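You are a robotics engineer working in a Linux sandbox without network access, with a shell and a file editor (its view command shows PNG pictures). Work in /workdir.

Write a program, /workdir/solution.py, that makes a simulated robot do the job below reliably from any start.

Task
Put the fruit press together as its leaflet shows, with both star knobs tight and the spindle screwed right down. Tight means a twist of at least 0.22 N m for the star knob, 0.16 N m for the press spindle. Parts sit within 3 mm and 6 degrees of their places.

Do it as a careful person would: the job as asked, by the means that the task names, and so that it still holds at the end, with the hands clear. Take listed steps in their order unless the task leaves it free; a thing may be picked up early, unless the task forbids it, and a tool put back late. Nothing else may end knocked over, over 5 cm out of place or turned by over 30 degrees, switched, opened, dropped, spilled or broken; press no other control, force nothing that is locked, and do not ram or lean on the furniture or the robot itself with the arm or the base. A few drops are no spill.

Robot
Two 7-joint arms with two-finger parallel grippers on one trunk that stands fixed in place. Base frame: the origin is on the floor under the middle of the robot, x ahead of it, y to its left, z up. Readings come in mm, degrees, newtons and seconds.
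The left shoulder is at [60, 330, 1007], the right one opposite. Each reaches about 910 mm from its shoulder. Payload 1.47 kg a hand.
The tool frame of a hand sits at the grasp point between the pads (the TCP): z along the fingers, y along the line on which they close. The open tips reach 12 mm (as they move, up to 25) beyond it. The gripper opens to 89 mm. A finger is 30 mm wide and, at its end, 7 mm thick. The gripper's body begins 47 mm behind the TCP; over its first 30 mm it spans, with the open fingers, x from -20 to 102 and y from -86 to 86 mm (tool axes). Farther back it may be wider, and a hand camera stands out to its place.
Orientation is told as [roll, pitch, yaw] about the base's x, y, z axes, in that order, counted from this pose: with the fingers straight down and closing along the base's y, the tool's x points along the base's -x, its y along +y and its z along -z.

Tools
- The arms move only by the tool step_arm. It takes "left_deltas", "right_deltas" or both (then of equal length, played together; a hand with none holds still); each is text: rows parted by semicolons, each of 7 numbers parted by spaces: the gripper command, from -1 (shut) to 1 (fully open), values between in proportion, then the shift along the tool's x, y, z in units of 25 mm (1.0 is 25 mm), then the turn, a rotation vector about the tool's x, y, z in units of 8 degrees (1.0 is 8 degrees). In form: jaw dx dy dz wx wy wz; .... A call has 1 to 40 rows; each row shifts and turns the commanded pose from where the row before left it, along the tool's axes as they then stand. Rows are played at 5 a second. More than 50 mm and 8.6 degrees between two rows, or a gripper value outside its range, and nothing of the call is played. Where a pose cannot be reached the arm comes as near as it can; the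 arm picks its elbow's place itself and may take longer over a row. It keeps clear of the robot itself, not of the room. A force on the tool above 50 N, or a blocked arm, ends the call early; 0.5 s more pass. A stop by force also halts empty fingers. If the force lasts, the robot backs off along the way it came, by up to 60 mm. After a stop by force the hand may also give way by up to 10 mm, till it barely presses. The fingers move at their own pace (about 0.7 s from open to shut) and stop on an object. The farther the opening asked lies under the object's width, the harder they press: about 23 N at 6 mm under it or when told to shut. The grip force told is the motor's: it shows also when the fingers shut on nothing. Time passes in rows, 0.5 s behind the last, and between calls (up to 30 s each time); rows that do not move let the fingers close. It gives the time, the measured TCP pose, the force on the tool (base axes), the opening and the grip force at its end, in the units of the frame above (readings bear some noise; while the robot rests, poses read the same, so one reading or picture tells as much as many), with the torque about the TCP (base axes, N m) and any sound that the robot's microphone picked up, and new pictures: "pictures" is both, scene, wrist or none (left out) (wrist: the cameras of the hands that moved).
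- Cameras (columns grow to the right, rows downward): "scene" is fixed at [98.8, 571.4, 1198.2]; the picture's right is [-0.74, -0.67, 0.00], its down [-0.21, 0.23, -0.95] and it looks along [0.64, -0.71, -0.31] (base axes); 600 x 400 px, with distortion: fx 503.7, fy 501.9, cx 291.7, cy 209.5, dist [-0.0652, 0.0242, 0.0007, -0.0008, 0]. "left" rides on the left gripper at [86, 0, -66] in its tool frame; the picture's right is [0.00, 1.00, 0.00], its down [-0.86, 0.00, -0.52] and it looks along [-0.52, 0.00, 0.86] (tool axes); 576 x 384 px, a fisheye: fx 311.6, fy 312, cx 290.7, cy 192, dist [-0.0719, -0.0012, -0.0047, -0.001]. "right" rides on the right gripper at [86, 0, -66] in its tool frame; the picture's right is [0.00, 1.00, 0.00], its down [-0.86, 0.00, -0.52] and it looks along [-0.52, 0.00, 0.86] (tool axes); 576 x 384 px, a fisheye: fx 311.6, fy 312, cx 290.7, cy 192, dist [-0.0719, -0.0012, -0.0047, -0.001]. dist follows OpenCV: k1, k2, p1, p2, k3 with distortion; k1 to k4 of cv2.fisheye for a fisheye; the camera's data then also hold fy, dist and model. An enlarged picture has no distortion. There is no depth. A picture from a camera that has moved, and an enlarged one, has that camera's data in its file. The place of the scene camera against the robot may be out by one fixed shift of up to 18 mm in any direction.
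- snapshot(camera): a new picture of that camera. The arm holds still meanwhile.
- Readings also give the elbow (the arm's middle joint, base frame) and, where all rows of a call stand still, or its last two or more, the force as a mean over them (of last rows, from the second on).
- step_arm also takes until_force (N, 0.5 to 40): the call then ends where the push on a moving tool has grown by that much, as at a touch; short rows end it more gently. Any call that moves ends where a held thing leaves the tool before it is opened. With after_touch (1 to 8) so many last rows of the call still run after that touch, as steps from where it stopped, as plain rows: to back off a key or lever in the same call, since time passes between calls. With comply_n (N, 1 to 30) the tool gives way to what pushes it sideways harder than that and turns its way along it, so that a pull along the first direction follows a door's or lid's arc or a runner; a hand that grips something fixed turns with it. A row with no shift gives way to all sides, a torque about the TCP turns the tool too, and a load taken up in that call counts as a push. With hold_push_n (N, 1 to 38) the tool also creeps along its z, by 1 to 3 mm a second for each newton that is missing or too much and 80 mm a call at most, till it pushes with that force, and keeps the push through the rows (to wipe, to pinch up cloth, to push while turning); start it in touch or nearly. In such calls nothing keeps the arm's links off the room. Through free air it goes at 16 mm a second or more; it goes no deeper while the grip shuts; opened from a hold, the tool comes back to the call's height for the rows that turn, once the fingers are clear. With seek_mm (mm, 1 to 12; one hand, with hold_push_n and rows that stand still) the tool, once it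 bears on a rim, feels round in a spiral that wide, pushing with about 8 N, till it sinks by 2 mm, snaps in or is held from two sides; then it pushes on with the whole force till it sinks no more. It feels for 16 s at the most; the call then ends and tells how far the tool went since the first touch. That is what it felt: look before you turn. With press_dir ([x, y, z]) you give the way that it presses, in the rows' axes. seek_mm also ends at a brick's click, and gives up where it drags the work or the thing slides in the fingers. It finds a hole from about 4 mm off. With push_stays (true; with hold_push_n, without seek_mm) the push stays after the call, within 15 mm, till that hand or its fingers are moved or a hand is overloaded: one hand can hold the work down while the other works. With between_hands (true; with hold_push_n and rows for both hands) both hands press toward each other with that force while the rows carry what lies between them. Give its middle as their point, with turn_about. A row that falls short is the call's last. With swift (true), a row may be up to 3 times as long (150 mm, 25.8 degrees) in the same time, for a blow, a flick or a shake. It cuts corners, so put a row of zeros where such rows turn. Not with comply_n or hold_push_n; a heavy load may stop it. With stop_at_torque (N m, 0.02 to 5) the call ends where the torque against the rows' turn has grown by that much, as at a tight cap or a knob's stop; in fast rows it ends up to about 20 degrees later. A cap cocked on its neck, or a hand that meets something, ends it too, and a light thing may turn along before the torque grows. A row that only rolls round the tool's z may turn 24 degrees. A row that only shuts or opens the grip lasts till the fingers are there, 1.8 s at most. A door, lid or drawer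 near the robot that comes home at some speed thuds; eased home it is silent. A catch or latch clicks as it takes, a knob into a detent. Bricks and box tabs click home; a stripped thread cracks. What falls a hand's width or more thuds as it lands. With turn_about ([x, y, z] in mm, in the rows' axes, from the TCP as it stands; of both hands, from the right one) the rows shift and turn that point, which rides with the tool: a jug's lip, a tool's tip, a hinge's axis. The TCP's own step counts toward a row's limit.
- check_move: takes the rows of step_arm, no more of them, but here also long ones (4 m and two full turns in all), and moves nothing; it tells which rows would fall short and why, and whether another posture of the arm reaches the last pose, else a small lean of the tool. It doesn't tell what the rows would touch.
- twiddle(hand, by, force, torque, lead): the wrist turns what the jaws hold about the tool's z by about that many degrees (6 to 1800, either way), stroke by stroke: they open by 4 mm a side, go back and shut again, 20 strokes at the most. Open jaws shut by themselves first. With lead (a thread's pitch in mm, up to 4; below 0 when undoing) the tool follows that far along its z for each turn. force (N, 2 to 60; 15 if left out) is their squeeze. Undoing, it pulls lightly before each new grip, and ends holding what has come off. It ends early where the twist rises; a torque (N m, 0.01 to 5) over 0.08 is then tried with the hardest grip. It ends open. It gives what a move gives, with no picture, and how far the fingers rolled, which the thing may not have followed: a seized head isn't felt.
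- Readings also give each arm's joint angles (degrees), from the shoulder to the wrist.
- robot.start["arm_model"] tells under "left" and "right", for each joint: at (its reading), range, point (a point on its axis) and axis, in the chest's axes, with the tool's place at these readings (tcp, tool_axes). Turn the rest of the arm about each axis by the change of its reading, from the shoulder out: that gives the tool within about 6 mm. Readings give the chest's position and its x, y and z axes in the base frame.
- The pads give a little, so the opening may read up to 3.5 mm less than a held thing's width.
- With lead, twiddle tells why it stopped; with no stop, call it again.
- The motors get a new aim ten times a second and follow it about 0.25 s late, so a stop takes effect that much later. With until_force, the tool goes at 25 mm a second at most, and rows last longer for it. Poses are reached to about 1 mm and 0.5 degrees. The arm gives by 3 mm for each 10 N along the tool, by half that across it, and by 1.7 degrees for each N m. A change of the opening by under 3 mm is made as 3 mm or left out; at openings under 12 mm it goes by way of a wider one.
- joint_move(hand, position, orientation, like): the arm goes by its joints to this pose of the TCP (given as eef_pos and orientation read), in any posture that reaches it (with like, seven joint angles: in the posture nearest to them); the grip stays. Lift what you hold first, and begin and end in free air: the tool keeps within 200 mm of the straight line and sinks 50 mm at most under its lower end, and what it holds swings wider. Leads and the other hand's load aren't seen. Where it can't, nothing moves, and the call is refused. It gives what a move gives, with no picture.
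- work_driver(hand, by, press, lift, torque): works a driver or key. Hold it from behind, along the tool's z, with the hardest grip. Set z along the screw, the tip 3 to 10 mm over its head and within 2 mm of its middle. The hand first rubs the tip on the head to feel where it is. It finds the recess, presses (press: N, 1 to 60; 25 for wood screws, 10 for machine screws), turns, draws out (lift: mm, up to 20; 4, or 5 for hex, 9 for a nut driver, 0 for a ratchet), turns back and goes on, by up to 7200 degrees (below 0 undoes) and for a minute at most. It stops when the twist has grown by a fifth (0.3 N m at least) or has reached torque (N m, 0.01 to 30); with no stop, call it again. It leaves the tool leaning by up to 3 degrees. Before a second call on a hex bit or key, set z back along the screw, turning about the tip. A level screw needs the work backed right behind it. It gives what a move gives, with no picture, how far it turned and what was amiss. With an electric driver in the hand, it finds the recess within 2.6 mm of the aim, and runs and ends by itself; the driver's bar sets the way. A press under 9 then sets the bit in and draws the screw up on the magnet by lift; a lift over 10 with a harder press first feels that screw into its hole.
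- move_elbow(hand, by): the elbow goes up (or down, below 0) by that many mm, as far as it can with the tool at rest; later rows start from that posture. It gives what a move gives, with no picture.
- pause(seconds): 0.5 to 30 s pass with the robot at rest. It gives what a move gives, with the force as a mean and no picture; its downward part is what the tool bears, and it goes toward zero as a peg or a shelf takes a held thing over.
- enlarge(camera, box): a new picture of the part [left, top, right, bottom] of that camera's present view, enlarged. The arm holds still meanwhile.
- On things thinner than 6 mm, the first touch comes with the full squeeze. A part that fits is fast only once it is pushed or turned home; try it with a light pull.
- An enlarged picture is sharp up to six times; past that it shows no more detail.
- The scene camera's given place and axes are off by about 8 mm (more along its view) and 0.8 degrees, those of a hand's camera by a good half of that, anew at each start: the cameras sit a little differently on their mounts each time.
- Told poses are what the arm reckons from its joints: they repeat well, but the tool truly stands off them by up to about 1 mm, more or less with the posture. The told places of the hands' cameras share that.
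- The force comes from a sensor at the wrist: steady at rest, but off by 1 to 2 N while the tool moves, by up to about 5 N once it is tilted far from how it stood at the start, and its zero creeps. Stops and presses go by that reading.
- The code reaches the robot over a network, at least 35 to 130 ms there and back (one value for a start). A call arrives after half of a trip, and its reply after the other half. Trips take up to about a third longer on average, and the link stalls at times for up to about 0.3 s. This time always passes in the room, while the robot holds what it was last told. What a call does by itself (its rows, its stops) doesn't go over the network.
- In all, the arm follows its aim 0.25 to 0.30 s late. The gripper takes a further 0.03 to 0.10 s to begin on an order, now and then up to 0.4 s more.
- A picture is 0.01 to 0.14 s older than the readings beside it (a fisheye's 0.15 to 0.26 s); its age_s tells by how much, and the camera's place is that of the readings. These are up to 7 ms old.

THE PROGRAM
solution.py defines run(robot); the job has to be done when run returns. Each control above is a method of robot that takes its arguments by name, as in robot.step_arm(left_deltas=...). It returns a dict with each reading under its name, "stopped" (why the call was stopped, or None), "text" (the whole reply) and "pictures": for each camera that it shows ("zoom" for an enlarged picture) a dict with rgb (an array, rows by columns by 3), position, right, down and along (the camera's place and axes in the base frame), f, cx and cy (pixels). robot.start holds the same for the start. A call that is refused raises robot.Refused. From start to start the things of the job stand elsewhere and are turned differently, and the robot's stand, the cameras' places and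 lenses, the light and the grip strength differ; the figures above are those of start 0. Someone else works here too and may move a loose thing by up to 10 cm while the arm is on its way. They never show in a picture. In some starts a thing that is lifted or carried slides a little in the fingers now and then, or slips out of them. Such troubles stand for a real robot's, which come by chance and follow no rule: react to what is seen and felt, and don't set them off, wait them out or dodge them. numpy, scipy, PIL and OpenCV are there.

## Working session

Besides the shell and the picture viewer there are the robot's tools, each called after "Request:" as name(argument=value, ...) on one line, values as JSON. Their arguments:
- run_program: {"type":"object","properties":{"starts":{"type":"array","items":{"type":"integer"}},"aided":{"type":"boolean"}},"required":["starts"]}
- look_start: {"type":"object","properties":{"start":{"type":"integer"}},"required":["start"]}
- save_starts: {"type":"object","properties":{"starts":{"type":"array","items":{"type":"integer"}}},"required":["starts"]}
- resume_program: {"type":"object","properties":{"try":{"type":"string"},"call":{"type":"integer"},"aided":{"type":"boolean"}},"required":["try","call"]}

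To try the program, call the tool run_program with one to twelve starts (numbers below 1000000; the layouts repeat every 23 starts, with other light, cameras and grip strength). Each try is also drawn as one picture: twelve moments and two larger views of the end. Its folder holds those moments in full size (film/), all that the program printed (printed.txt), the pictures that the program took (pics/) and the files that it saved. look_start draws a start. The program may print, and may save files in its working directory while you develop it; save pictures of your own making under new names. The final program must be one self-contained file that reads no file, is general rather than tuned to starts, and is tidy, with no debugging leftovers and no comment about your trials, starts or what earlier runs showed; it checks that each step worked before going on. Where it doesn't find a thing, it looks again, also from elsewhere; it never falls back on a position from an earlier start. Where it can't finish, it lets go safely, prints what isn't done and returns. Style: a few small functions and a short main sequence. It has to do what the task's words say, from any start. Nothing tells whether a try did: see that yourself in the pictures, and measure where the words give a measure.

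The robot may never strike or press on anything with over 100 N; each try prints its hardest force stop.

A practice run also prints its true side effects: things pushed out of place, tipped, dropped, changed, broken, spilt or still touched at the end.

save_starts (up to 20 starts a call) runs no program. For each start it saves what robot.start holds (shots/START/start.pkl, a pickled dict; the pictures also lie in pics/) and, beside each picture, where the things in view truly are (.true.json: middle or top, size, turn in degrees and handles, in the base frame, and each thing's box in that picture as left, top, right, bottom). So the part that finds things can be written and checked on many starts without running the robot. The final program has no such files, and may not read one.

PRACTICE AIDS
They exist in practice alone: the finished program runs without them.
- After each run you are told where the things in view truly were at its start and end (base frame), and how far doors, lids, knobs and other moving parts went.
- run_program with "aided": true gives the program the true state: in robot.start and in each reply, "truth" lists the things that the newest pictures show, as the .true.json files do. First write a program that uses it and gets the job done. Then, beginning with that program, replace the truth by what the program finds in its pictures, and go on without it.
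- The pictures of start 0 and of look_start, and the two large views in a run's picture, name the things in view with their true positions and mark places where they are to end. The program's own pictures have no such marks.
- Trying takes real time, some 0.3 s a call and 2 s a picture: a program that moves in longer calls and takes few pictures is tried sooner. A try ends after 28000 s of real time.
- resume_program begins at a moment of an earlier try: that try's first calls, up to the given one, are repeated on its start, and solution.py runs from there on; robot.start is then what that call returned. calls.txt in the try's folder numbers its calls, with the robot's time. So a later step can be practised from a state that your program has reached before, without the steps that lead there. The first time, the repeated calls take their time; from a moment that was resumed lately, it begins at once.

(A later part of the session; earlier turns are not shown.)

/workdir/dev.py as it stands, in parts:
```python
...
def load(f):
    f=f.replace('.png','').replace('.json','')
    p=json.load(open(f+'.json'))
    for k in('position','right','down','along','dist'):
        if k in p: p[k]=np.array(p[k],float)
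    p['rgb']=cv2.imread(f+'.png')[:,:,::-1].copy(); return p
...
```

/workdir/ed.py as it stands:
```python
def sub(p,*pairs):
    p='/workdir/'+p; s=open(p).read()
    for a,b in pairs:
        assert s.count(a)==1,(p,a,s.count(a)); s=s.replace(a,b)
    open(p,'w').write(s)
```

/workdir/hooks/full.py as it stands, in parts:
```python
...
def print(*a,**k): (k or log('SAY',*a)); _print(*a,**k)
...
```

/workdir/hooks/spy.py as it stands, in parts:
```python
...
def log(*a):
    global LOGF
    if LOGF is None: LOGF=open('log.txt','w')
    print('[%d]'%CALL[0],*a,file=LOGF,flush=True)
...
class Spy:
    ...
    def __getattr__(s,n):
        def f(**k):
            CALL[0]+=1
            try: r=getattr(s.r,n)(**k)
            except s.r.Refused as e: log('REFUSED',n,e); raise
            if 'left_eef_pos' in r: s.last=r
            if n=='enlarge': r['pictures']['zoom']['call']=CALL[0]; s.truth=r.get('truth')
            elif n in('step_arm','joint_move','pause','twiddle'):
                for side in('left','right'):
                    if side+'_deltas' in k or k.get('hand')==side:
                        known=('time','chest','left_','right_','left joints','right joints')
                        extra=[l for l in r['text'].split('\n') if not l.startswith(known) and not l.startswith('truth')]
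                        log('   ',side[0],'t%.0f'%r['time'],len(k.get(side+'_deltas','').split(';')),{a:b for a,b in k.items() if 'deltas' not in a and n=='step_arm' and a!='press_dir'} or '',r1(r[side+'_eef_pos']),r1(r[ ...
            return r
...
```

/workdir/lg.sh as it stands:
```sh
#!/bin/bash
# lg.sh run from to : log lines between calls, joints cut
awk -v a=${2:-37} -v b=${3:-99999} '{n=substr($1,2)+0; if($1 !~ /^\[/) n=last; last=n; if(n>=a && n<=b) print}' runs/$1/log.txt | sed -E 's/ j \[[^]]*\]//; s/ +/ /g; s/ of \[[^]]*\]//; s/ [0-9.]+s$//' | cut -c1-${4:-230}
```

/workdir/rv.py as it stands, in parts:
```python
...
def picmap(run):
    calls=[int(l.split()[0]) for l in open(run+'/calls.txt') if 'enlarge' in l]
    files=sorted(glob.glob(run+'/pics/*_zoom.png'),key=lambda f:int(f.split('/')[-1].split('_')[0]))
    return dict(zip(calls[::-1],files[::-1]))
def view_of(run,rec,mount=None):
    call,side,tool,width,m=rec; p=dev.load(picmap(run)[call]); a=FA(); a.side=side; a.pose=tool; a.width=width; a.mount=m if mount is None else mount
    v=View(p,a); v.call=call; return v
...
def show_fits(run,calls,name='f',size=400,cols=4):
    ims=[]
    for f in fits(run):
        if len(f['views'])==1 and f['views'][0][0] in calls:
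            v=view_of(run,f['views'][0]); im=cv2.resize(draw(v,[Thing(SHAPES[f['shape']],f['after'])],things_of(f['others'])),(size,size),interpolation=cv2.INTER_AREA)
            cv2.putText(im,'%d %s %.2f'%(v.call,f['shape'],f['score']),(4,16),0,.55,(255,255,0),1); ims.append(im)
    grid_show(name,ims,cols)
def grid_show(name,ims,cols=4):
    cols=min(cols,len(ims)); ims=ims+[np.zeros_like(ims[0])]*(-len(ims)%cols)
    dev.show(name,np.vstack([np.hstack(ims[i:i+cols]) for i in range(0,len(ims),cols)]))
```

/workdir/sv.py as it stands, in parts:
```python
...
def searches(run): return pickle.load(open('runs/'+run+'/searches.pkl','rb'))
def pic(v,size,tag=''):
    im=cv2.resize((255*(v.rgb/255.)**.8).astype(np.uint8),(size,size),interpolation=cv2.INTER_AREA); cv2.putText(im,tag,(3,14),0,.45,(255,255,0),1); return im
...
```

```bash
cd /workdir; ./lg.sh 018_start2 52 62 200; echo; ./lg.sh 018_start2 168 177 200; echo; for r in runs/017_* runs/018_start{2,5,14,15}; do grep -B3 "slipped out" $r/log.txt | grep -E "^\[[0-9]+\] +[lr] t" | sed -E 's/ F .* w / w /; s/ j \[[^]]*\]//; s/ +/ /g' | tail -n 20 | cut -c1-170 | sed "s|^|${r:5} |" | grep -E "left the|w [0-3]\." ; done
```

```text
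[52] r t126 1 [778.3 -98.9 885.0] [-0.4 35.2 178.6] F [0.2 -0.2 0.2] T [0.01 0.04 0.02] w 28.8
[53] r t127 6 [778.1 -99.5 934.4] [-0.9 34.9 179.3] F [0.2 -0.1 0.2] T [0.01 0.05 0.01] w 28.8
[54] fit stave pics 54 1 at [784.5 -99.6 769.0] step [-0.2 0.8 2.6 -0.0 -0.1 -1.1] score 1.00 share 0.77
[54] truth-fit [0.6 -1.4 -2.0] tilt 0 vs 0.1 yaw 0.3
[54] DONE stave
[54] PUT_IN stave [754.5 -152.3 766.4] real 306
[54] planned in
[54] TAKE stave r g13 w10 take (633 105 858) lean20 h90 c1.3 | put (750 -155 879) lean20 h30 c1.3 gap0 
[55] r t132 15 [632.9 105.8 912.1] [0.1 19.9 -90.2] F [0.1 0.5 0.3] T [-0.10 0.05 0.01] w 16.8
[56] fit stave pics 56 1 at [633.6 111.5 745.9] step [0.6 1.6 0.0 0.0 0.0 0.0] score 0.98 share 0.85
[56] truth-fit [0.4 -1.5 0.1] tilt 0 vs 0.0 yaw 0.2
[57] r t133 4 [634.2 107.0 898.6] [0.1 19.9 -90.3] F [0.1 0.4 0.4] T [-0.09 0.02 0.00] w 16.8
[58] r t136 7 {'until_force': 6} [633.3 106.8 858.7] [0.1 19.9 -90.3] F [0.1 0.2 0.5] T [-0.06 0.02 0.00] w 16.8
[59] r t137 1 [633.6 106.5 859.0] [0.0 20.1 -90.3] F [0.2 0.1 0.7] T [-0.04 -0.01 0.00] w 10.1
[60] r t138 5 [633.1 106.5 884.3] [-0.1 20.1 -90.3] F [0.3 0.3 0.1] T [-0.07 0.04 0.01] w 10.1
[61] r t142 16 [748.4 -151.0 989.3] [0.1 19.8 -149.4] F [-0.1 0.3 0.0] T [-0.05 0.01 -0.02] w 0.0 stopped in row 15 (right hand): the held thing left the tool; the commanded pose is now the measured o
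[61] SAY Trying again, as the stave slipped out of the fingers
[62] r t143 1 [748.4 -151.3 1009.0] [0.1 19.8 -149.4] F [0.1 0.1 0.5] T [-0.04 0.03 -0.01] w 0.0 heard: thud
[62] SEARCH stave

[168] l t368 19 [619.7 539.9 1080.2] [-0.3 25.0 179.9] F [0.4 -0.5 0.9] T [0.07 0.12 0.06] w 16.8
[169] l t369 1 [619.4 539.8 1079.4] [0.2 24.9 -179.8] F [0.5 -0.1 0.7] T [0.03 0.12 0.02] w 16.8
[170] r t374 20 [697.2 185.2 918.7] [-0.1 45.0 179.3] F [0.1 -0.7 0.6] T [0.07 0.06 0.06] w 28.8
[171] fit stave pics 171 1 at [704.5 186.4 745.9] step [-0.9 0.8 0.0 0.0 0.0 -0.1] score 0.80 share 0.76
[171] truth-fit [1.5 -0.4 0.1] tilt 0 vs 0.0 yaw 0.4
[172] r t376 4 [694.5 186.6 902.8] [-0.1 45.0 179.9] F [0.1 -0.2 0.4] T [0.02 0.05 0.02] w 28.8
[173] r t378 6 {'until_force': 6} [694.3 186.8 862.5] [-0.1 45.0 179.3] F [0.4 -0.4 0.2] T [0.04 0.06 0.04] w 28.8
[174] r t379 1 [694.3 186.8 862.5] [-0.1 45.0 179.3] F [0.3 -0.2 0.5] T [0.00 0.07 0.02] w 24.0
[175] r t381 5 [694.5 186.9 887.4] [-0.1 45.0 179.3] F [0.3 -0.1 0.0] T [0.00 0.06 0.00] w 24.0
[176] r t382 17 [701.8 161.9 901.4] [0.5 45.2 -177.3] F [0.2 -0.2 0.4] T [0.01 0.06 0.01] w 0.0 stopped in row 4 (right hand): the held thing left the tool; the commanded pose is now the measured one
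[176] SAY Trying again, as the stave slipped out of the fingers
[177] r t384 3 [701.8 162.0 1009.8] [0.4 45.2 -177.3] F [-0.2 0.1 0.7] T [-0.02 0.04 -0.02] w 0.0
[177] SEARCH stave

017_start0 [242] l t451 31 [784.9 55.6 911.3] [0.1 40.2 176.9] w 0.0 stopped in row 6 (left hand): the held thing left the tool; the commanded pose is now the measured one
017_start0 [299] l t558 22 [685.1 208.2 842.9] [0.2 30.1 134.5] w 0.0 stopped in row 6 (left hand): the held thing left the tool; the commanded pose is now the measured one
017_start10 [47] r t93 1 [730.7 -83.8 1017.8] [0.4 45.0 -167.3] w 0.0
017_start10 [617] r t1076 1 [666.8 -43.8 976.7] [0.0 29.6 -133.5] w 0.0
017_start11 [503] r t857 1 [675.0 -132.5 1004.1] [0.0 30.1 -89.4] w 0.0
017_start11 [530] r t912 1 [597.7 -372.2 914.7] [-0.1 30.1 -134.2] w 0.0
017_start2 [139] r t259 17 [757.5 -40.0 998.8] [0.0 44.9 -154.0] w 0.0 heard: thud stopped in row 15 (right hand): the held thing left the tool; the commanded pose is now the measur
017_start2 [294] r t573 5 [508.6 126.5 827.8] [-0.1 30.0 175.3] w 0.0 stopped in row 5 (right hand): the held thing left the tool; the commanded pose is now the measured one
017_start3 [152] l t276 22 [644.5 124.2 892.3] [0.0 39.9 99.3] w 0.0 stopped in row 7 (left hand): the held thing left the tool; the commanded pose is now the measured one
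017_start3 [227] r t434 5 [696.1 173.9 888.4] [-0.1 45.0 -179.7] w 0.0 stopped in row 5 (right hand): the held thing left the tool; the commanded pose is now the measured one
017_start5 [65] r t113 16 [707.5 -127.2 955.4] [-0.1 25.1 -179.8] w 0.0 stopped in row 11 (right hand): the held thing left the tool; the commanded pose is now the measured one
017_start7 [47] r t86 1 [671.0 -80.4 958.3] [-0.1 25.2 179.5] w 0.0
017_start7 [181] l t318 1 [640.0 165.8 914.5] [0.0 40.0 98.4] w 0.0
017_start8 [79] l t147 1 [694.3 45.7 991.8] [0.0 20.3 137.7] w 0.0
017_start8 [131] r t251 1 [625.8 74.0 934.0] [0.1 45.0 164.0] w 0.0
017_start8 [251] l t515 1 [665.7 46.4 949.9] [0.1 29.7 130.4] w 0.0
017_start8 [310] l t630 1 [685.3 140.2 948.8] [0.1 30.1 102.8] w 0.0
017_start8 [368] l t742 1 [665.0 158.0 1026.1] [-0.3 30.0 145.3] w 0.0
017_start8 [428] l t867 1 [642.9 146.5 916.8] [-0.3 30.2 157.6] w 0.0
017_start8 [470] l t957 1 [657.3 -12.0 1044.6] [0.0 25.2 150.5] w 0.0
017_start9 [47] r t86 1 [733.8 -249.8 947.6] [0.2 24.8 -138.6] w 0.0
017_start9 [307] l t500 1 [715.7 17.5 1062.9] [0.0 39.9 175.5] w 0.0
017_start9 [350] r t591 1 [678.8 -130.3 1035.8] [-0.2 30.5 166.3] w 0.0
017_start9 [400] l t682 1 [621.9 -51.2 943.0] [-0.2 39.9 96.2] w 0.0
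017_start9 [427] r t731 1 [660.8 -87.7 945.8] [0.0 29.8 -121.8] w 0.0
018_start2 [61] r t142 16 [748.4 -151.0 989.3] [0.1 19.8 -149.4] w 0.0 stopped in row 15 (right hand): the held thing left the tool; the commanded pose is now the measured one
018_start2 [176] r t382 17 [701.8 161.9 901.4] [0.5 45.2 -177.3] w 0.0 stopped in row 4 (right hand): the held thing left the tool; the commanded pose is now the measured one
018_start5 [75] r t153 23 [646.8 70.8 976.8] [0.0 20.4 -94.7] w 0.0 stopped in row 6 (right hand): the held thing left the tool; the commanded pose is now the measured one
018_start5 [266] r t531 27 [809.8 -484.7 918.9] [0.0 35.3 -162.4] w 0.0 heard: thud stopped in row 9 (right hand): the held thing left the tool; the commanded pose is now the measur
018_start5 [539] r t1118 35 [590.2 -212.6 830.6] [-0.5 26.9 -172.3] w 0.0 stopped in row 18 (right hand): the held thing left the tool; the commanded pose is now the measured one
018_start5 [610] l t1320 22 [539.5 -231.4 831.0] [39.0 21.1 163.1] w 0.0 stopped in row 14 (left hand): the held thing left the tool; the commanded pose is now the measured one
```

```bash
cd /workdir; awk '{n=substr($1,2)+0; if(n>=466 && n<=471 || n>=502 && n<=514 || n>=535 && n<=540|| n>=603 && n<=611) print}' runs/018_start5/log.txt | sed -E 's/ F \[[^]]*\] T \[[^]]*\]//; s/ +/ /g; s/ of \[[^]]*\]//' | cut -c1-260 | grep -v "pics [0-9]* 4 at"; grep -m1 "base(" runs/018_start5/log.txt; python - <<'E'
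import pickle
s=pickle.load(open('shots/0/start.pkl','rb')); print(s['arm_model']['right']['range'])
E
```

```text
[466] r t911 1 [714.0 -75.9 953.9] [0.0 40.7 149.8] w 33.3 j [25 34 7 83 -51 53 88]
[467] twist 0.362
[468] r t913 1 [712.7 -75.3 954.0] [-0.3 40.2 148.6] w 46.5 j [25 34 7 82 -50 54 89]
[469] r t915 6 [713.7 -75.2 1009.5] [-0.1 40.1 148.8] w 46.5 j [25 32 8 77 -47 59 83]
[469] PUT_IN star knob [726.0 -318.4 930.4] real 1935
[469] planned in 1.1s
[469] TAKE star knob r g16 w33 take (510 -313 772) lean30 h-100 c2.7 | put (717 -324 964) lean30 h31 c0.5 gap0 
[470] r t919 13 [510.7 -314.0 827.8] [-0.3 30.0 79.9] w 46.5 j [17 17 -3 121 -31 59 134]
[471] fit star knob pics 471 1 at [508.6 -323.1 738.4] step [0.1 -0.0 0.0 0.0 0.0 0.0] score 0.09 share 1.00 0.1s
[471] SAY Trying again, as the star knob is not where it was
[502] GUESS 5 star knob 0.77[537 -283 757] 0.76[538 -283 758] 0.76[538 -283 759]
[502] EXAMINED 0.77 [534.9 -282.5 751.9] up [0.00 0.00 1.00]
[502] FOUND truth
[502] planned in 0.6s
[502] TAKE star knob r g6 w33 take (532 -273 773) lean30 h-67 c2.1 | put (717 -324 964) lean30 h31 c0.5 gap0 
[503] r t1008 10 [532.7 -272.7 828.6] [-0.3 29.9 112.7] w 45.9 j [-8 48 47 100 111 -72 -43]
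[504] fit star knob pics 504 1 at [536.0 -282.7 739.1] step [0.0 0.0 0.0 0.0 0.0 0.0] score 0.87 share 1.00 0.1s
[505] r t1009 4 [531.5 -273.8 812.3] [0.3 29.9 113.1] w 45.9 j [-8 50 48 100 109 -72 -42]
[506] r t1012 6 {'until_force': 6} [532.5 -272.7 773.0] [-0.3 29.8 112.4] w 45.9 j [-6 54 44 100 106 -70 -37]
[507] r t1013 1 [532.6 -272.8 773.1] [-0.3 29.8 112.3] w 33.3 j [-6 54 44 100 106 -70 -37]
[508] r t1015 5 [532.3 -272.1 798.4] [-0.3 29.8 112.3] w 33.3 j [-7 51 46 100 108 -71 -40]
[509] r t1019 16 [704.5 -319.1 974.2] [0.2 29.9 -157.6] w 33.3 j [-28 73 102 52 94 -80 -175] right hand out of reach, approached as far as the arm can: row 15 (row 15: joint 7 at its end (1 is at the shoulder); short by 15.0 mm and 8.0 degrees)
[510] r t1022 13 [629.7 -510.3 1055.0] [-0.2 25.5 -177.4] w 33.3 j [-42 68 111 45 90 -95 -176] right hand out of reach, approached as far as the arm can: row 11 (row 11: joint 6, 7 at its end (1 is at the shoulder); short by 20.0 mm and 1.0 degrees)
[511] r t1023 1 [628.4 -509.7 1059.2] [0.4 25.8 -177.1] w 33.3 j [-42 67 111 46 90 -95 -175] right hand out of reach, approached as far as the arm can: row 1 (row 1: joint 6, 7 at its end (1 is at the shoulder); short by 20.0 mm and 0.0 degrees)
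[512] REFUSED joint_move it found no way there; nothing moved
[512] SAY The posture stays as it is: it found no way there; nothing moved
[513] r t1025 11 [684.6 -391.9 951.0] [-0.6 28.3 -160.1] w 32.7 j [-38 80 109 61 88 -84 -176] right hand out of reach, approached as far as the arm can: row 7 (row 7: joint 7 at its end (1 is at the shoulder); short by 19.0 mm and 2.0 degrees)
[513] SAY Trying again, as the right arm fell short
[514] r t1033 35 [583.2 127.2 800.8] [-0.1 29.8 -160.1] w 32.7 j [36 84 79 26 81 -68 -134] right hand out of reach, approached as far as the arm can: row 27 (row 27: the arm is stretched; short by 15.0 mm and 0.0 degrees)
[535] REFUSED joint_move it found no way there; nothing moved
[535] SAY The posture stays as it is: it found no way there; nothing moved
[536] r t1111 36 [561.7 135.8 803.8] [-0.4 28.7 -163.8] w 32.7 j [41 84 73 23 86 -70 -130] right hand out of reach, approached as far as the arm can: row 32 (row 32: the arm is stretched; short by 5.0 mm and 0.0 degrees)
[537] r t1111 6 [561.3 136.6 803.8] [-0.4 28.7 -163.8] w 32.7 j [41 84 73 22 86 -70 -130] right hand out of reach, approached as far as the arm can: row 1 (row 1: the arm is stretched; short by 35.0 mm and 1.0 degrees)
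[537] SAY Trying again, as the right arm fell short
[538] r t1113 8 [560.8 137.5 802.6] [-0.4 28.8 -163.8] w 32.7 j [40 84 73 24 86 -70 -129] right hand out of reach, approached as far as the arm can: row 1 (row 1: the arm is stretched; short by 22.0 mm and 0.0 degrees)
[539] r t1118 35 [590.2 -212.6 830.6] [-0.5 26.9 -172.3] w 0.0 j [-35 58 77 111 90 -57 -108] stopped in row 18 (right hand): the held thing left the tool; the commanded pose is now the measured one
[539] SAY Trying again, as the star knob slipped out of the fingers
[540] r t1120 4 [589.9 -212.8 970.7] [-0.5 26.9 -172.3] w 0.0 j [-36 52 90 96 106 -69 -124]
[540] SEARCH star knob
[603] GUESS 10 star knob 0.69[640 200 752] 0.68[640 193 750] 0.68[641 195 761]
[603] EXAMINED 0.39 [635.1 202.1 760.2] up [0.59 0.81 0.00]
[603] FOUND truth
[603] planned in 0.6s
[603] TAKE star knob l g43 w33 take (539 -166 770) lean35 h-110 CAMLOW c4.0 | put (541 -272 771) lean55 h-90 c1.5 gap0 STATION up0
[604] l t1308 14 [542.7 -156.0 840.9] [-0.2 -34.7 -109.6] w 43.2 j [8 52 41 83 4 44 102]
[605] fit star knob pics 605 1 at [532.8 -180.4 764.5] step [-1.6 -0.8 0.0 0.0 -0.0 0.2] score 0.69 share 1.00 0.1s
[606] l t1310 4 [541.6 -155.9 826.2] [0.3 -35.1 -109.4] w 43.2 j [8 53 41 84 4 42 101]
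[607] l t1312 8 {'until_force': 6} [538.6 -166.8 770.6] [-0.2 -35.1 -109.1] w 43.2 j [10 60 40 82 1 38 100]
[608] l t1314 1 [538.1 -167.0 770.2] [-0.2 -35.1 -109.1] w 33.6 j [10 60 40 82 1 38 100]
[609] l t1316 5 [537.3 -166.8 795.8] [-0.2 -35.1 -109.1] w 33.6 j [10 57 40 83 2 40 101]
[610] l t1320 22 [539.5 -231.4 831.0] [39.0 21.1 163.1] w 0.0 j [5 63 52 89 -33 15 30] stopped in row 14 (left hand): the held thing left the tool; the commanded pose is now the measured one
[610] SAY Trying again, as the star knob slipped out of the fingers
[611] l t1321 4 [539.8 -230.9 971.4] [39.0 21.0 163.2] w 0.0 j [1 51 60 86 -26 29 30]
[611] SEARCH star knob
[38] base(725,-200|1) aflet(935,-195|-3)  rack(672,106|-90) hoop(815,-453|89) plate(560,158|135) sbeam(563,-266|90) indle(696,-603|-99L) stand(653,-469|-91) leeve(682,276|37) leeve(772,-1|26)  knob(558,-566|-174)  knob(509,-323|-64)
[[-175.0, 175.0], [-116.0, 118.0], [-175.0, 175.0], [-3.0, 181.0], [-175.0, 175.0], [-95.0, 178.0], [-175.0, 175.0]]
```

```bash
cd /workdir; jl(){ awk -v a=$2 -v b=$3 '{n=substr($1,2)+0; if(n>=a && n<=b && ($2=="l"||$2=="r"||$2=="SAY"||$2=="TAKE"||$2=="REFUSED"||$2=="FORCED"||$2=="DRAG"||$2=="EXAMINED"||$2=="FOUND")) print}' runs/$1/log.txt | sed -E 's/ F \[[^]]*\] T \[[^]]*\]//; s/ +/ /g; s/ of \[[^]]*\]//; s/\.[0-9]//g; s/hand out of reach, approached as far as the arm can//; s/\(1 is at the shoulder\)//' | cut -c1-${4:-220}; }; declare -f jl > jl.sh; echo 'jl "$@"' >> jl.sh; chmod +x jl.sh; jl 018_start5 488 503; echo; grep -n -m3 "SAY" runs/018_start9/log.txt | cut -c1-100; jl 018_start9 120 170
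```

```text
[489] l t942 6 [569 90 1079] [-0 31 179] w 0 j [-1 -4 30 113 -18 44 39]
[491] l t964 13 [619 540 1079] [0 25 180] w 0 j [-18 6 -7 100 14 52 -30]
[492] l t964 1 [619 539 1079] [0 25 179] w 0 j [-26 6 3 100 12 52 -29]
[493] r t968 12 [489 -203 866] [0 56 120] w 0 j [-18 29 63 127 -76 89 147]
[495] r t970 11 [562 -283 899] [-0 5 -174] w 0 j [-69 46 88 118 -54 66 36]
[497] r t974 11 [506 -374 868] [0 55 -109] w 0 j [-108 99 88 130 -53 60 -60]
[499] r t976 11 [620 -539 1078] [0 24 -179] w 0 j [-93 48 98 97 -51 67 9]
[500] r t980 1 [620 -540 1079] [0 24 179] w 0 j [-30 6 7 100 11 52 -28]
[501] r t982 10 [584 -280 887] [0 42 -174] w 0 j [-47 17 66 140 64 -23 -63]
[502] EXAMINED 07 [534 -282 751] up [00 00 10]
[502] FOUND truth
[502] TAKE star knob r g6 w33 take (532 -273 773) lean30 h-67 c2 | put (717 -324 964) lean30 h31 c0 gap0 
[503] r t1008 10 [532 -272 828] [-0 29 112] w 45 j [-8 48 47 100 111 -72 -43]

92:[47] SAY Trying again, as the stave slipped out of the fingers
174:[103] SAY The posture stays as it is: it found no way there; nothing moved
176:[104] SAY Trying again, as the left arm fell short
[120] l t247 1 [674 471 836] [0 45 169] w 24 j [-40 32 32 112 90 4 -118]
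[121] l t249 5 [674 471 861] [0 45 169] w 24 j [-39 27 30 114 82 6 -107]
[122] l t257 29 [761 -50 975] [-0 45 179] w 24 j [66 61 -60 68 36 33 20]
[125] l t259 2 [759 -50 975] [1 45 -179] w 24 j [67 60 -59 69 37 32 20]
[126] l t263 11 {'until_force': 6} [760 -48 887] [1 45 -178] w 24 j [66 67 -56 72 42 24 19]
[127] l t266 11 {'until_force': 5} [759 -50 861] [1 45 -179] w 24 j [66 69 -54 72 42 21 19]
[128] l t267 1 [759 -50 858] [1 45 -179] w 34 j [66 69 -54 72 42 21 19]
[129] l t269 8 [745 -49 928] [1 45 -179] w 34 j [70 61 -58 76 39 25 19]
[130] TAKE stave l g39 w24 take (697 311 863) lean45 h-0 c4 | put (750 -95 884) lean45 h-60 c1 gap0 
[131] l t274 14 [696 311 917] [-0 44 -179] w 28 j [35 23 -27 115 79 0 -64]
[133] l t276 4 [695 311 903] [-0 45 179] w 28 j [33 25 -25 113 89 -0 -74]
[134] l t278 7 {'until_force': 6} [696 310 863] [-0 45 179] w 28 j [34 31 -27 108 112 3 -95]
[135] l t280 1 [696 310 863] [0 45 -180] w 24 j [35 31 -28 108 114 3 -97]
[136] l t281 5 [696 311 889] [0 45 -180] w 24 j [32 27 -24 111 101 0 -86]
[137] l t288 26 [749 -95 995] [0 44 119] w 24 j [36 49 -16 58 52 44 -60]
[140] l t289 2 [750 -94 995] [0 45 119] w 24 j [36 49 -16 58 52 44 -60]
[141] l t294 11 {'until_force': 6} [749 -93 911] [-0 44 120] w 24 j [36 53 -14 63 58 36 -68]
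[142] l t296 11 {'until_force': 5} [749 -95 884] [0 45 119] w 24 j [35 55 -11 63 60 34 -72]
[143] l t297 1 [749 -95 882] [0 44 119] w 28 j [35 55 -11 63 60 34 -71]
[144] l t299 6 [749 -94 937] [0 44 119] w 28 j [35 51 -13 62 56 38 -66]
[145] TAKE stave l g16 w10 take (707 160 859) lean20 h-90 c1 | put (755 1 880) lean20 h-30 c3 gap0 
[146] l t305 12 [706 159 912] [-0 20 90] w 16 j [22 42 -21 70 36 71 -96]
[148] l t306 4 [705 160 899] [-0 20 89] w 16 j [22 42 -21 72 36 70 -98]
[149] l t309 7 {'until_force': 6} [704 160 858] [-0 19 89] w 16 j [22 45 -20 74 37 65 -99]
[150] l t310 1 [704 160 858] [0 19 89] w 10 j [22 45 -20 74 37 65 -99]
[151] l t311 5 [704 160 883] [0 19 89] w 10 j [22 43 -20 73 36 68 -98]
[152] l t316 14 [755 1 990] [-0 19 149] w 10 j [36 57 -32 37 31 71 -14]
[155] l t317 2 [754 2 991] [0 19 150] w 10 j [34 59 -31 33 31 74 -13]
[156] l t321 11 {'until_force': 6} [754 1 905] [0 19 150] w 10 j [41 57 -33 54 35 58 -19]
[157] l t324 10 {'until_force': 5} [754 2 879] [0 19 149] w 10 j [41 58 -32 56 36 54 -20]
[158] l t325 1 [754 2 877] [0 19 149] w 16 j [41 58 -32 56 36 54 -21]
[159] l t326 6 [754 2 932] [0 19 149] w 16 j [39 56 -32 50 33 61 -18]
[160] TAKE stave r g20 w10 take (635 185 864) lean30 h90 c2 | put (771 -92 894) lean30 h60 c4 gap9 
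[161] l t335 20 [618 540 1080] [0 25 179] w 16 j [40 14 -70 99 30 56 -40]
[162] l t337 1 [619 539 1080] [0 25 -179] w 16 j [-27 6 4 100 12 52 -29]
[163] r t342 20 [634 185 919] [0 30 -89] w 16 j [24 58 28 49 1 57 -56]
[165] r t344 4 [635 189 903] [0 30 -88] w 16 j [24 61 28 48 1 57 -57]
[166] r t346 6 {'until_force': 6} [635 189 863] [0 30 -88] w 16 j [24 63 28 51 1 53 -59]
[167] r t347 1 [635 189 863] [0 30 -88] w 0 j [24 63 28 51 1 53 -59]
[168] r t348 1 [635 189 863] [0 30 -88] w 16 j [24 63 28 51 1 53 -59]
[169] r t350 6 [635 189 918] [0 30 -88] w 16 j [24 60 28 45 1 60 -57]
[169] SAY Trying again, as the stave was missed
[170] r t352 3 [633 187 989] [0 30 -88] w 16 j [30 65 26 24 1 75 -54] right : row 3 (row 3: the arm is stretched; short by 21 mm and 0 degrees)
[170] SAY Trying again, as no clear way for the right arm
[170] TAKE stave l g38 w24 take (702 349 864) lean35 h-0 c2 | put (773 -79 899) lean35 h-30 c7 gap14 
[170] SAY Trying again, as no clear way for the right arm
[170] TAKE stave r g39 w24 take (625 235 863) lean45 h-0 c2 | put (768 -76 898) lean45 h-30 c5 gap14 
[170] SAY Trying again, as no clear way for the right arm
[170] TAKE stave l g39 w24 take (697 349 863) lean45 h-0 c3 | put (768 -76 898) lean45 h-30 c6 gap14 
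[170] SAY Trying again, as no clear way for the right arm
[170] TAKE stave l g38 w24 take (702 349 864) lean35 h-0 c2 | put (773 -79 899) lean35 h-30 c7 gap14 
[170] SAY Trying again, as no clear way for the right arm
[170] TAKE stave r g39 w24 take (625 235 863) lean45 h-0 c2 | put (768 -76 898) lean45 h-30 c5 gap14 
[170] SAY Trying again, as no clear way for the right arm
[170] TAKE stave l g39 w24 take (697 349 863) lean45 h-0 c3 | put (768 -76 898) lean45 h-30 c6 gap14 
[170] SAY Trying again, as no clear way for the right arm
[170] TAKE stave r g39 w24 take (625 235 863) lean45 h-0 c2 | put (768 -76 898) lean45 h-30 c5 gap14 
[170] SAY Trying again, as no clear way for the right arm
[170] TAKE stave l g38 w24 take (702 349 864) lean35 h-0 c2 | put (773 -79 899) lean35 h-30 c7 gap14 
[170] SAY Trying again, as no clear way for the right arm
[170] TAKE stave l g39 w24 take (697 349 863) lean45 h-0 c3 | put (768 -76 898) lean45 h-30 c6 gap14 
[170] SAY Trying again, as no clear way for the right arm
[170] TAKE stave r g39 w24 take (625 235 863) lean45 h-0 c2 | put (768 -76 898) lean45 h-30 c5 gap14 
[170] SAY Trying again, as no clear way for the right arm
[170] TAKE stave l g38 w24 take (702 349 864) lean35 h-0 c2 | put (773 -79 899) lean35 h-30 c7 gap14 
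[170] SAY Trying again, as no clear way for the right arm
[170] TAKE stave r g39 w24 take (625 235 863) lean45 h-0 c2 | put (768 -76 898) lean45 h-30 c5 gap14 
[170] SAY Trying again, as no clear way for the right arm
[170] TAKE stave l g39 w24 take (697 349 863) lean45 h-0 c3 | put (768 -76 898) lean45 h-30 c6 gap14 
[170] SAY Trying again, as no clear way for the right arm
[170] TAKE stave r g39 w24 take (625 235 863) lean45 h-0 c2 | put (768 -76 898) lean45 h-30 c5 gap14 
[170] SAY Trying again, as no clear way for the right arm
[170] TAKE hoop r g0 w16 take (803 -383 774) lean25 h21 c1 | put (704 -110 887) lean25 h-15 c0 gap0 
[170] SAY Trying again, as no clear way for the right arm
[170] TAKE hoop r g5 w16 take (734 -286 774) lean25 h51 c1 | put (689 1 887) lean25 h30 c0 gap0 
[170] SAY Trying again, as no clear way for the right arm
[170] TAKE hoop r g1 w16 take (817 -377 774) lean35 h36 c1 | put (703 -110 887) lean35 h-15 c0 gap0 
[170] SAY Trying again, as no clear way for the right arm
[170] TAKE hoop r g6 w16 take (733 -287 774) lean35 h51 c1 | put (668 -25 887) lean35 h60 c0 gap0 
[170] SAY Trying again, as no clear way for the right arm
[170] TAKE hoop r g2 w16 take (740 -366 773) lean45 h-39 c1 | put (702 -110 887) lean45 h-15 c0 gap0 
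[170] SAY Trying again, as no clear way for the right arm
[170] TAKE hoop r g7 w16 take (743 -275 773) lean45 h36 c1 | put (667 -26 887) lean45 h60 c0 gap0 
[170] SAY Trying again, as no clear way for the right arm
[170] TAKE hoop r g3 w16 take (800 -384 772) lean52 h21 c1 | put (701 -110 885) lean52 h-15 c0 gap0 
[170] SAY Trying again, as no clear way for the right arm
[170] TAKE hoop r g4 w16 take (815 -378 771) lean60 h36 c1 | put (701 -110 884) lean60 h-15 c0 gap0 
[170] SAY Trying again, as no clear way for the right arm
[170] TAKE hoop r g0 w16 take (803 -383 774) lean25 h21 c1 | put (704 -110 887) lean25 h-15 c0 gap0 
[170] SAY Trying again, as no clear way for the right arm
[170] TAKE hoop r g5 w16 take (734 -286 774) lean25 h51 c1 | put (689 1 887) lean25 h30 c0 gap0 
[170] SAY Trying again, as no clear way for the right arm
[170] TAKE hoop r g1 w16 take (817 -377 774) lean35 h36 c1 | put (703 -110 887) lean35 h-15 c0 gap0 
[170] SAY Trying again, as no clear way for the right arm
[170] TAKE hoop r g6 w16 take (733 -287 774) lean35 h51 c1 | put (668 -25 887) lean35 h60 c0 gap0 
[170] SAY Trying again, as no clear way for the right arm
[170] TAKE hoop r g2 w16 take (740 -366 773) lean45 h-39 c1 | put (702 -110 887) lean45 h-15 c0 gap0 
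[170] SAY Trying again, as no clear way for the right arm
[170] TAKE hoop r g7 w16 take (743 -275 773) lean45 h36 c1 | put (667 -26 887) lean45 h60 c0 gap0 
[170] SAY Trying again, as no clear way for the right arm
[170] TAKE hoop r g3 w16 take (800 -384 772) lean52 h21 c1 | put (701 -110 885) lean52 h-15 c0 gap0 
[170] SAY Trying again, as no clear way for the right arm
[170] TAKE hoop r g10 w16 take (817 -377 774) lean35 h36 c1 | put (703 -110 887) lean35 h-15 c0 gap0 
[170] SAY Trying again, as no clear way for the right arm
[170] SAY The hand is not clear: no clear way for the right arm.
```

```bash
cd /workdir; cat sv.py t28.py; python - <<'E'
from rv import *
show_fits('runs/018_start5',[504,605],size=380)
E
```

```text
"""searches of a run: python sv.py run:idx[,idx] ... shows the views"""
from t21 import *
def searches(run): return pickle.load(open('runs/'+run+'/searches.pkl','rb'))
def pic(v,size,tag=''):
    im=cv2.resize((255*(v.rgb/255.)**.8).astype(np.uint8),(size,size),interpolation=cv2.INTER_AREA); cv2.putText(im,tag,(3,14),0,.45,(255,255,0),1); return im
if __name__=='__main__':
    ims=[]
    for a in sys.argv[1:]:
        run,ids=a.split(':'); S=searches(run)
        for i in ids.split(','):
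            for r in S[int(i)]['views'][:4]: ims.append(pic(view_of('runs/'+run,r),300,run[4:]+':'+i))
    grid_show('f',ims,4)
"""examine on recorded close views: python t28.py run[:ids] [POWER=..]"""
from sv import *
for a in sys.argv[1:]:
    if '=' in a: k,v=a.split('='); setattr(core,k,float(v)); continue
    run=a.split(':')[0]; ids=a.split(':')[1].split(',') if ':' in a else None
    for i,c in enumerate(searches(run)):
        if np.ptp(c['area'],axis=0)[0]>110 or (ids and str(i) not in ids): continue
        shape=SHAPES[c['shape']]; b=bench_of(c); close=views_of('runs/'+run,c['views']); t0=time.time(); p=np.r_[np.mean(c['area'],axis=0),760]
        core.look_round=lambda *a:close; core.DEBUG.clear(); sc,th=examine(b,shape,p)
        tr=[t for t in c['truth'] if norm(np.array(t['centre'][:2])-p[:2])<75]; D=core.DEBUG
        s='%s %d %s'%(run[4:],i,shape.name[-5:])
        if th:
            d=[x for x in D if x[5] is th.pose][0]; s+=' like %.2f/%.2f score %.2f %s at %s up %s'%(d[0],max(x[0] for x in D),d[1],'level' if d[4] else 'prop',th.middle.round().astype(int),th.pose[2,:3].round(2))
            far=[x[1] for x in D if norm(moved(x[5],shape.middle)-th.middle)>4 or abs(x[5][:3,2]@th.pose[:3,2])<.98]; s+=' n%d next %.2f'%(len(D)-len(far),max(far+[0]))
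            if tr: t=min(tr,key=lambda t:norm(th.middle-t['centre'])); s+=' ERR %.1f tilt %.0f/%.0f'%(norm(th.middle-t['centre']),angle_between(th.pose[:3,2],UP),t['tilt'])
        print(s,'truth' if tr else 'notruth','%.0fs'%(time.time()-t0),flush=True)Traceback (most recent call last):
  File "<stdin>", line 2, in <module>
  File "/workdir/rv.py", line 30, in show_fits
    v=view_of(run,f['views'][0]); im=cv2.resize(draw(v,[Thing(SHAPES[f['shape']],f['after'])],things_of(f['others'])),(size,size),interpolation=cv2.INTER_AREA)
  File "/workdir/rv.py", line 15, in view_of
    call,side,tool,width,m=rec; p=dev.load(picmap(run)[call]); a=FA(); a.side=side; a.pose=tool; a.width=width; a.mount=m if mount is None else mount
                                           ~~~~~~~~~~~^^^^^^
KeyError: 605
```

View /workdir/pics/f.png

```text
The path /workdir/pics/f.png does not exist. Please provide a valid path.
```

```bash
cd /workdir; for r in runs/018_*; do echo $r $(grep -c enlarge $r/calls.txt) $(ls $r/pics/*_zoom.png | wc -l) $(ls $r/pics/*_zoom.png | sed 's|.*/||' | sort -n | sed -n '1p;$p' | tr '\n' ' '); done; grep enlarge runs/018_start5/calls.txt | sed -n '1p;$p' | cut -c1-100; ls runs/018_start5/pics | sort -n | head -12 | tr '\n' ' '; df -h /workdir | tail -1; grep -n "def show" -A4 dev.py
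```

```text
runs/018_start10 173 173 005_zoom.png 617_zoom.png
runs/018_start11 337 337 005_zoom.png 1019_zoom.png
runs/018_start12 225 225 005_zoom.png 682_zoom.png
runs/018_start13 185 185 005_zoom.png 570_zoom.png
runs/018_start14 96 96 005_zoom.png 567_zoom.png
runs/018_start15 235 235 005_zoom.png 981_zoom.png
runs/018_start16 126 126 005_zoom.png 471_zoom.png
runs/018_start2 114 114 005_zoom.png 640_zoom.png
runs/018_start5 177 177 005_zoom.png 738_zoom.png
runs/018_start7 135 135 005_zoom.png 467_zoom.png
runs/018_start8 189 189 005_zoom.png 641_zoom.png
runs/018_start9 48 48 005_zoom.png 193_zoom.png
4 7.4 s enlarge
677 1523.5 s enlarge
000_left.json 000_left.png 000_right.json 000_right.png 000_scene.json 000_scene.png 005_zoom.json 005_zoom.png 007_zoom.json 007_zoom.png 010_zoom.json 010_zoom.png /dev/vda        252G  4.2G   77G   6% /
33:def show(name,img): cv2.imwrite('/workdir/tmp/'+name+'.png',np.ascontiguousarray(img[:,:,::-1]))
```

```bash
cd /workdir; python - <<'E'
from ed import sub
sub('hooks/spy.py',("log('REFUSED',n,e); raise","log('REFUSED',n,e); CALL[0]-=1; raise"))
sub('rv.py',("""    return dict(zip(calls[::-1],files[::-1]))""","""    if '/018_' in run:
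        for l in open(run+'/log.txt'):
            if '] REFUSED' in l: k=int(l[1:l.index(']')]); calls=[c+(c>=k) for c in calls]
    return dict(zip(calls[::-1],files[::-1]))"""))
from sv import *
S=searches('018_start5'); ims=[pic(view_of('runs/018_start5',r),280,str(i)) for i in (7,12) for r in S[i]['views']]
grid_show('f',ims,4)
E
```

```text
(no output)
```

View /workdir/tmp/f.png

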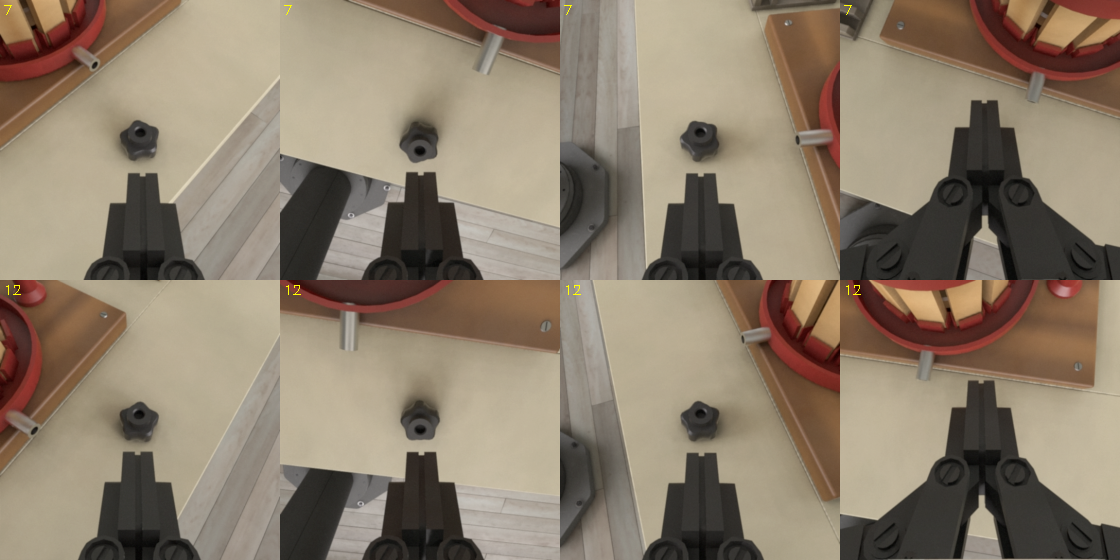

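```bash
cd /workdir; cat > ev.sh <<'E'
#!/bin/bash
echo "== $1"; awk -v a=${2:-0} -v b=${3:-99999} '{n=substr($1,2)+0; if(n>=a && n<=b) print}' runs/$1/log.txt | grep -E "SAY|EXAMINED|FOUND|DRAG|NO PLAN|FAILED|END|left the tool|FORCED" | sed -E 's/Trying again, as //; s/ F \[.*//; s/([0-9])\.[0-9]([] ,)])/\1\2/g; s/ +/ /g; s/ out of the fingers//' | grep -v "to be drawn" | awk '{k=$0; sub(/^[^ ]* /,"",k); if(k!=p) print; p=k}' | cut -c1-170
E
chmod +x ev.sh; ./ev.sh 018_start7; ./ev.sh 018_start8; ./ev.sh 018_start9 0 170;  ./ev.sh 018_start10
```

```text
== 018_start7
[44] FORCED DROP row 4
[47] SAY the stave slipped
[78] EXAMINED 1.03 [655 -4 774] up [1.00 0.00 0.00]
[78] FOUND truth ([654, -4, 774], 90, -67)
[78] DRAG stave from [655 -4 774] by [-70 121 0] to [585 116 774] right (645 -10 812) lean55 h29 
[113] EXAMINED 1.00 [642 27 773] up [1.00 0.00 0.00]
[113] FOUND truth ([642, 27, 773], 88, -89)
[182] FORCED DROP row 12
[185] SAY the stave slipped
[214] EXAMINED 0.92 [743 -153 788] up [-0.97 0.09 0.21]
[214] FOUND truth ([743, -153, 789], 77, 150)
[241] SAY the stave does not go in
[264] NO PLAN for stave [744 -153 789]
[270] FORCED DROP row 10
[273] SAY the stave slipped
[302] EXAMINED 0.84 [713 27 753] up [1.00 -0.09 -0.01]
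[302] FOUND truth ([713, 25, 752], 90, -84) ([742, -138, 789], 102, -90)
[302] NO PLAN for stave [714 27 753]
[302] DRAG stave from [713 27 753] by [30 0 0] to [743 27 753] right (698 27 789) lean65 h9 
[337] EXAMINED 0.83 [734 28 750] up [0.99 -0.11 -0.01]
[337] FOUND truth ([734, 27, 752], 90, -73) ([742, -138, 789], 102, -90)
[337] NO PLAN for stave [744 -153 789]
[337] NO PLAN for stave [734 28 751]
[337] DRAG stave from [734 28 750] by [-48 -12 0] to [685 15 750] right (723 29 789) lean55 h8 
[370] EXAMINED 0.94 [705 18 751] up [1.00 0.00 0.00]
[370] FOUND truth ([706, 18, 752], 90, -96) ([742, -138, 789], 102, -90)
[370] NO PLAN for stave [744 -153 789]
[370] NO PLAN for stave [706 18 751]
[370] DRAG stave from [705 18 751] by [-130 0 0] to [575 18 751] right (700 15 791) lean45 h28 
[405] EXAMINED 0.86 [639 23 751] up [0.99 0.10 0.00]
[405] FOUND truth ([640, 22, 752], 90, 8) ([742, -138, 789], 102, -90)
[405] NO PLAN for stave [744 -153 789]
[420] END real 2105 rss 391 cpu 285
== 018_start8
[76] FORCED DROP row 10
[79] SAY the stave slipped
[110] EXAMINED 0.94 [721 -9 787] up [0.10 0.95 0.30]
[110] FOUND truth ([722, -10, 787], 108, 2)
[110] DRAG stave from [721 -9 787] by [20 -34 0] to [741 -44 787] left (724 -8 822) lean25 h-27 
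[147] EXAMINED 0.97 [722 -11 787] up [-0.11 -0.95 0.30]
[147] FOUND truth ([723, -12, 786], 108, 2)
[232] FORCED DROP row 7
[235] SAY the stave slipped
[264] EXAMINED 0.84 [655 206 763] up [0.37 0.91 -0.17]
[264] FOUND truth ([656, 208, 762], 80, 33)
[288] SAY the stave was missed
[317] EXAMINED 0.90 [669 212 752] up [0.00 1.00 0.00]
[317] FOUND truth ([669, 213, 751], 90, 11)
[317] NO PLAN for stave [669 212 752]
[317] DRAG stave from [669 212 752] by [0 80 0] to [669 292 752] right (670 173 784) lean55 h60 
[352] EXAMINED 0.90 [676 256 752] up [0.24 0.97 -0.01]
[352] FOUND truth ([676, 258, 751], 90, 4)
[352] NO PLAN for stave [677 256 752]
[352] DRAG stave from [676 256 752] by [-0 -100 0] to [676 156 752] right (673 246 784) lean55 h63 
[387] EXAMINED 0.94 [676 200 751] up [0.25 0.97 -0.00]
[387] FOUND truth ([677, 202, 751], 90, 3)
[387] NO PLAN for stave [677 201 752]
[387] DRAG stave from [676 200 751] by [0 90 0] to [676 290 751] right (676 161 784) lean55 h59 
[422] EXAMINED 0.93 [680 244 751] up [0.18 0.98 -0.01]
[422] FOUND truth ([680, 244, 751], 90, 0)
[422] NO PLAN for stave [680 244 752]
[422] DRAG stave from [680 244 751] by [-0 -90 0] to [680 154 751] right (677 234 783) lean55 h63 
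[457] EXAMINED 0.88 [679 200 751] up [0.17 0.99 -0.01]
[457] FOUND truth ([680, 202, 751], 90, 0)
[457] NO PLAN for stave [680 200 752]
[457] DRAG stave from [679 200 751] by [0 90 0] to [679 290 751] right (676 161 783) lean55 h59 
[492] EXAMINED 0.95 [679 234 751] up [0.00 1.00 0.00]
[492] FOUND truth ([679, 237, 751], 90, 0)
[492] NO PLAN for stave [680 235 751]
[492] DRAG stave from [679 234 751] by [-20 -77 0] to [658 157 751] right (671 227 783) lean55 h42 
[527] EXAMINED 0.86 [670 189 748] up [0.88 -0.48 -0.00]
[527] FOUND truth ([668, 190, 751], 90, 0)
[527] NO PLAN for stave [670 190 748]
[533] FORCED DROP row 9
[536] SAY the stave slipped
[565] EXAMINED 0.97 [678 51 813] up [0.00 0.00 1.00]
[565] FOUND truth ([679, 52, 812], 0, -72)
[588] END real 2900 rss 407 cpu 428
== 018_start9
[44] FORCED DROP row 3
[47] SAY the stave slipped
[76] EXAMINED 0.84 [634 434 752] up [1.00 0.00 0.00]
[76] FOUND truth ([635, 435, 752], 90, -12) ([635, 372, 772], 72, -91) ([635, 322, 782], 57, -91) ([634, 278, 782], 57, -91) ([633, 234, 782], 57, -91) ([661, 157, 757], 
[103] SAY The posture stays as it is: it found no way there; nothing moved
[104] SAY the left arm fell short
[169] SAY the stave was missed
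[170] SAY no clear way for the right arm
[170] STEP FAILED staves a stave could not be brought to its place
[170] SAY no clear way for the right arm
[170] STEP FAILED hoop a hoop could not be brought to its place
[170] SAY The hand is not clear: no clear way for the right arm.
[170] END real 937 rss 395 cpu 179
== 018_start10
[76] FORCED DROP row 4
[79] SAY the stave slipped
[110] EXAMINED 1.03 [712 207 765] up [0.00 1.00 0.00]
[110] FOUND truth ([712, 207, 765], 90, -83)
[165] FORCED DROP row 3
[168] SAY the stave slipped
[199] EXAMINED 1.04 [699 217 765] up [0.00 1.00 0.00]
[199] FOUND truth ([699, 217, 765], 90, 68) ([714, 286, 796], 10, -90)
[253] FORCED DROP row 4
[256] SAY the stave slipped
[285] EXAMINED 0.68 [689 331 800] up [0.21 0.43 -0.88]
[293] EXAMINED 0.94 [687 330 792] up [0.00 -0.47 0.88]
[293] FOUND truth ([688, 330, 792], 29, -90) ([714, 324, 796], 11, -90) ([714, 286, 796], 10, -90)
[326] SAY the stave is not where it was
[355] EXAMINED 0.54 [719 324 806] up [0.00 0.00 1.00]
[367] EXAMINED 1.03 [542 -94 750] up [1.00 0.00 0.00]
[367] FOUND truth ([714, 323, 796], 10, -90) ([714, 286, 796], 10, -90)
[367] NO PLAN for stave [542 -94 750]
[372] SAY the stave is not where it was
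[401] EXAMINED 1.00 [713 323 795] up [0.00 0.18 0.98]
[401] FOUND truth ([714, 323, 796], 10, -90) ([714, 286, 796], 10, -90)
[401] NO PLAN for stave [542 -94 750]
[440] FORCED DROP row 4
[443] SAY the stave slipped
[474] EXAMINED 1.03 [671 380 758] up [1.00 0.00 0.00]
[474] FOUND truth ([706, 459, 755], 94, 90) ([671, 380, 758], 90, -91) ([714, 286, 796], 10, -90)
[474] NO PLAN for stave [542 -94 750]
[496] SAY the stave was missed
[525] EXAMINED 1.00 [706 459 756] up [1.00 -0.00 0.07]
[525] FOUND truth ([706, 459, 755], 94, 90) ([716, 280, 798], 14, -91)
[525] NO PLAN for stave [542 -94 750]
[564] END real 2454 rss 420 cpu 325
```

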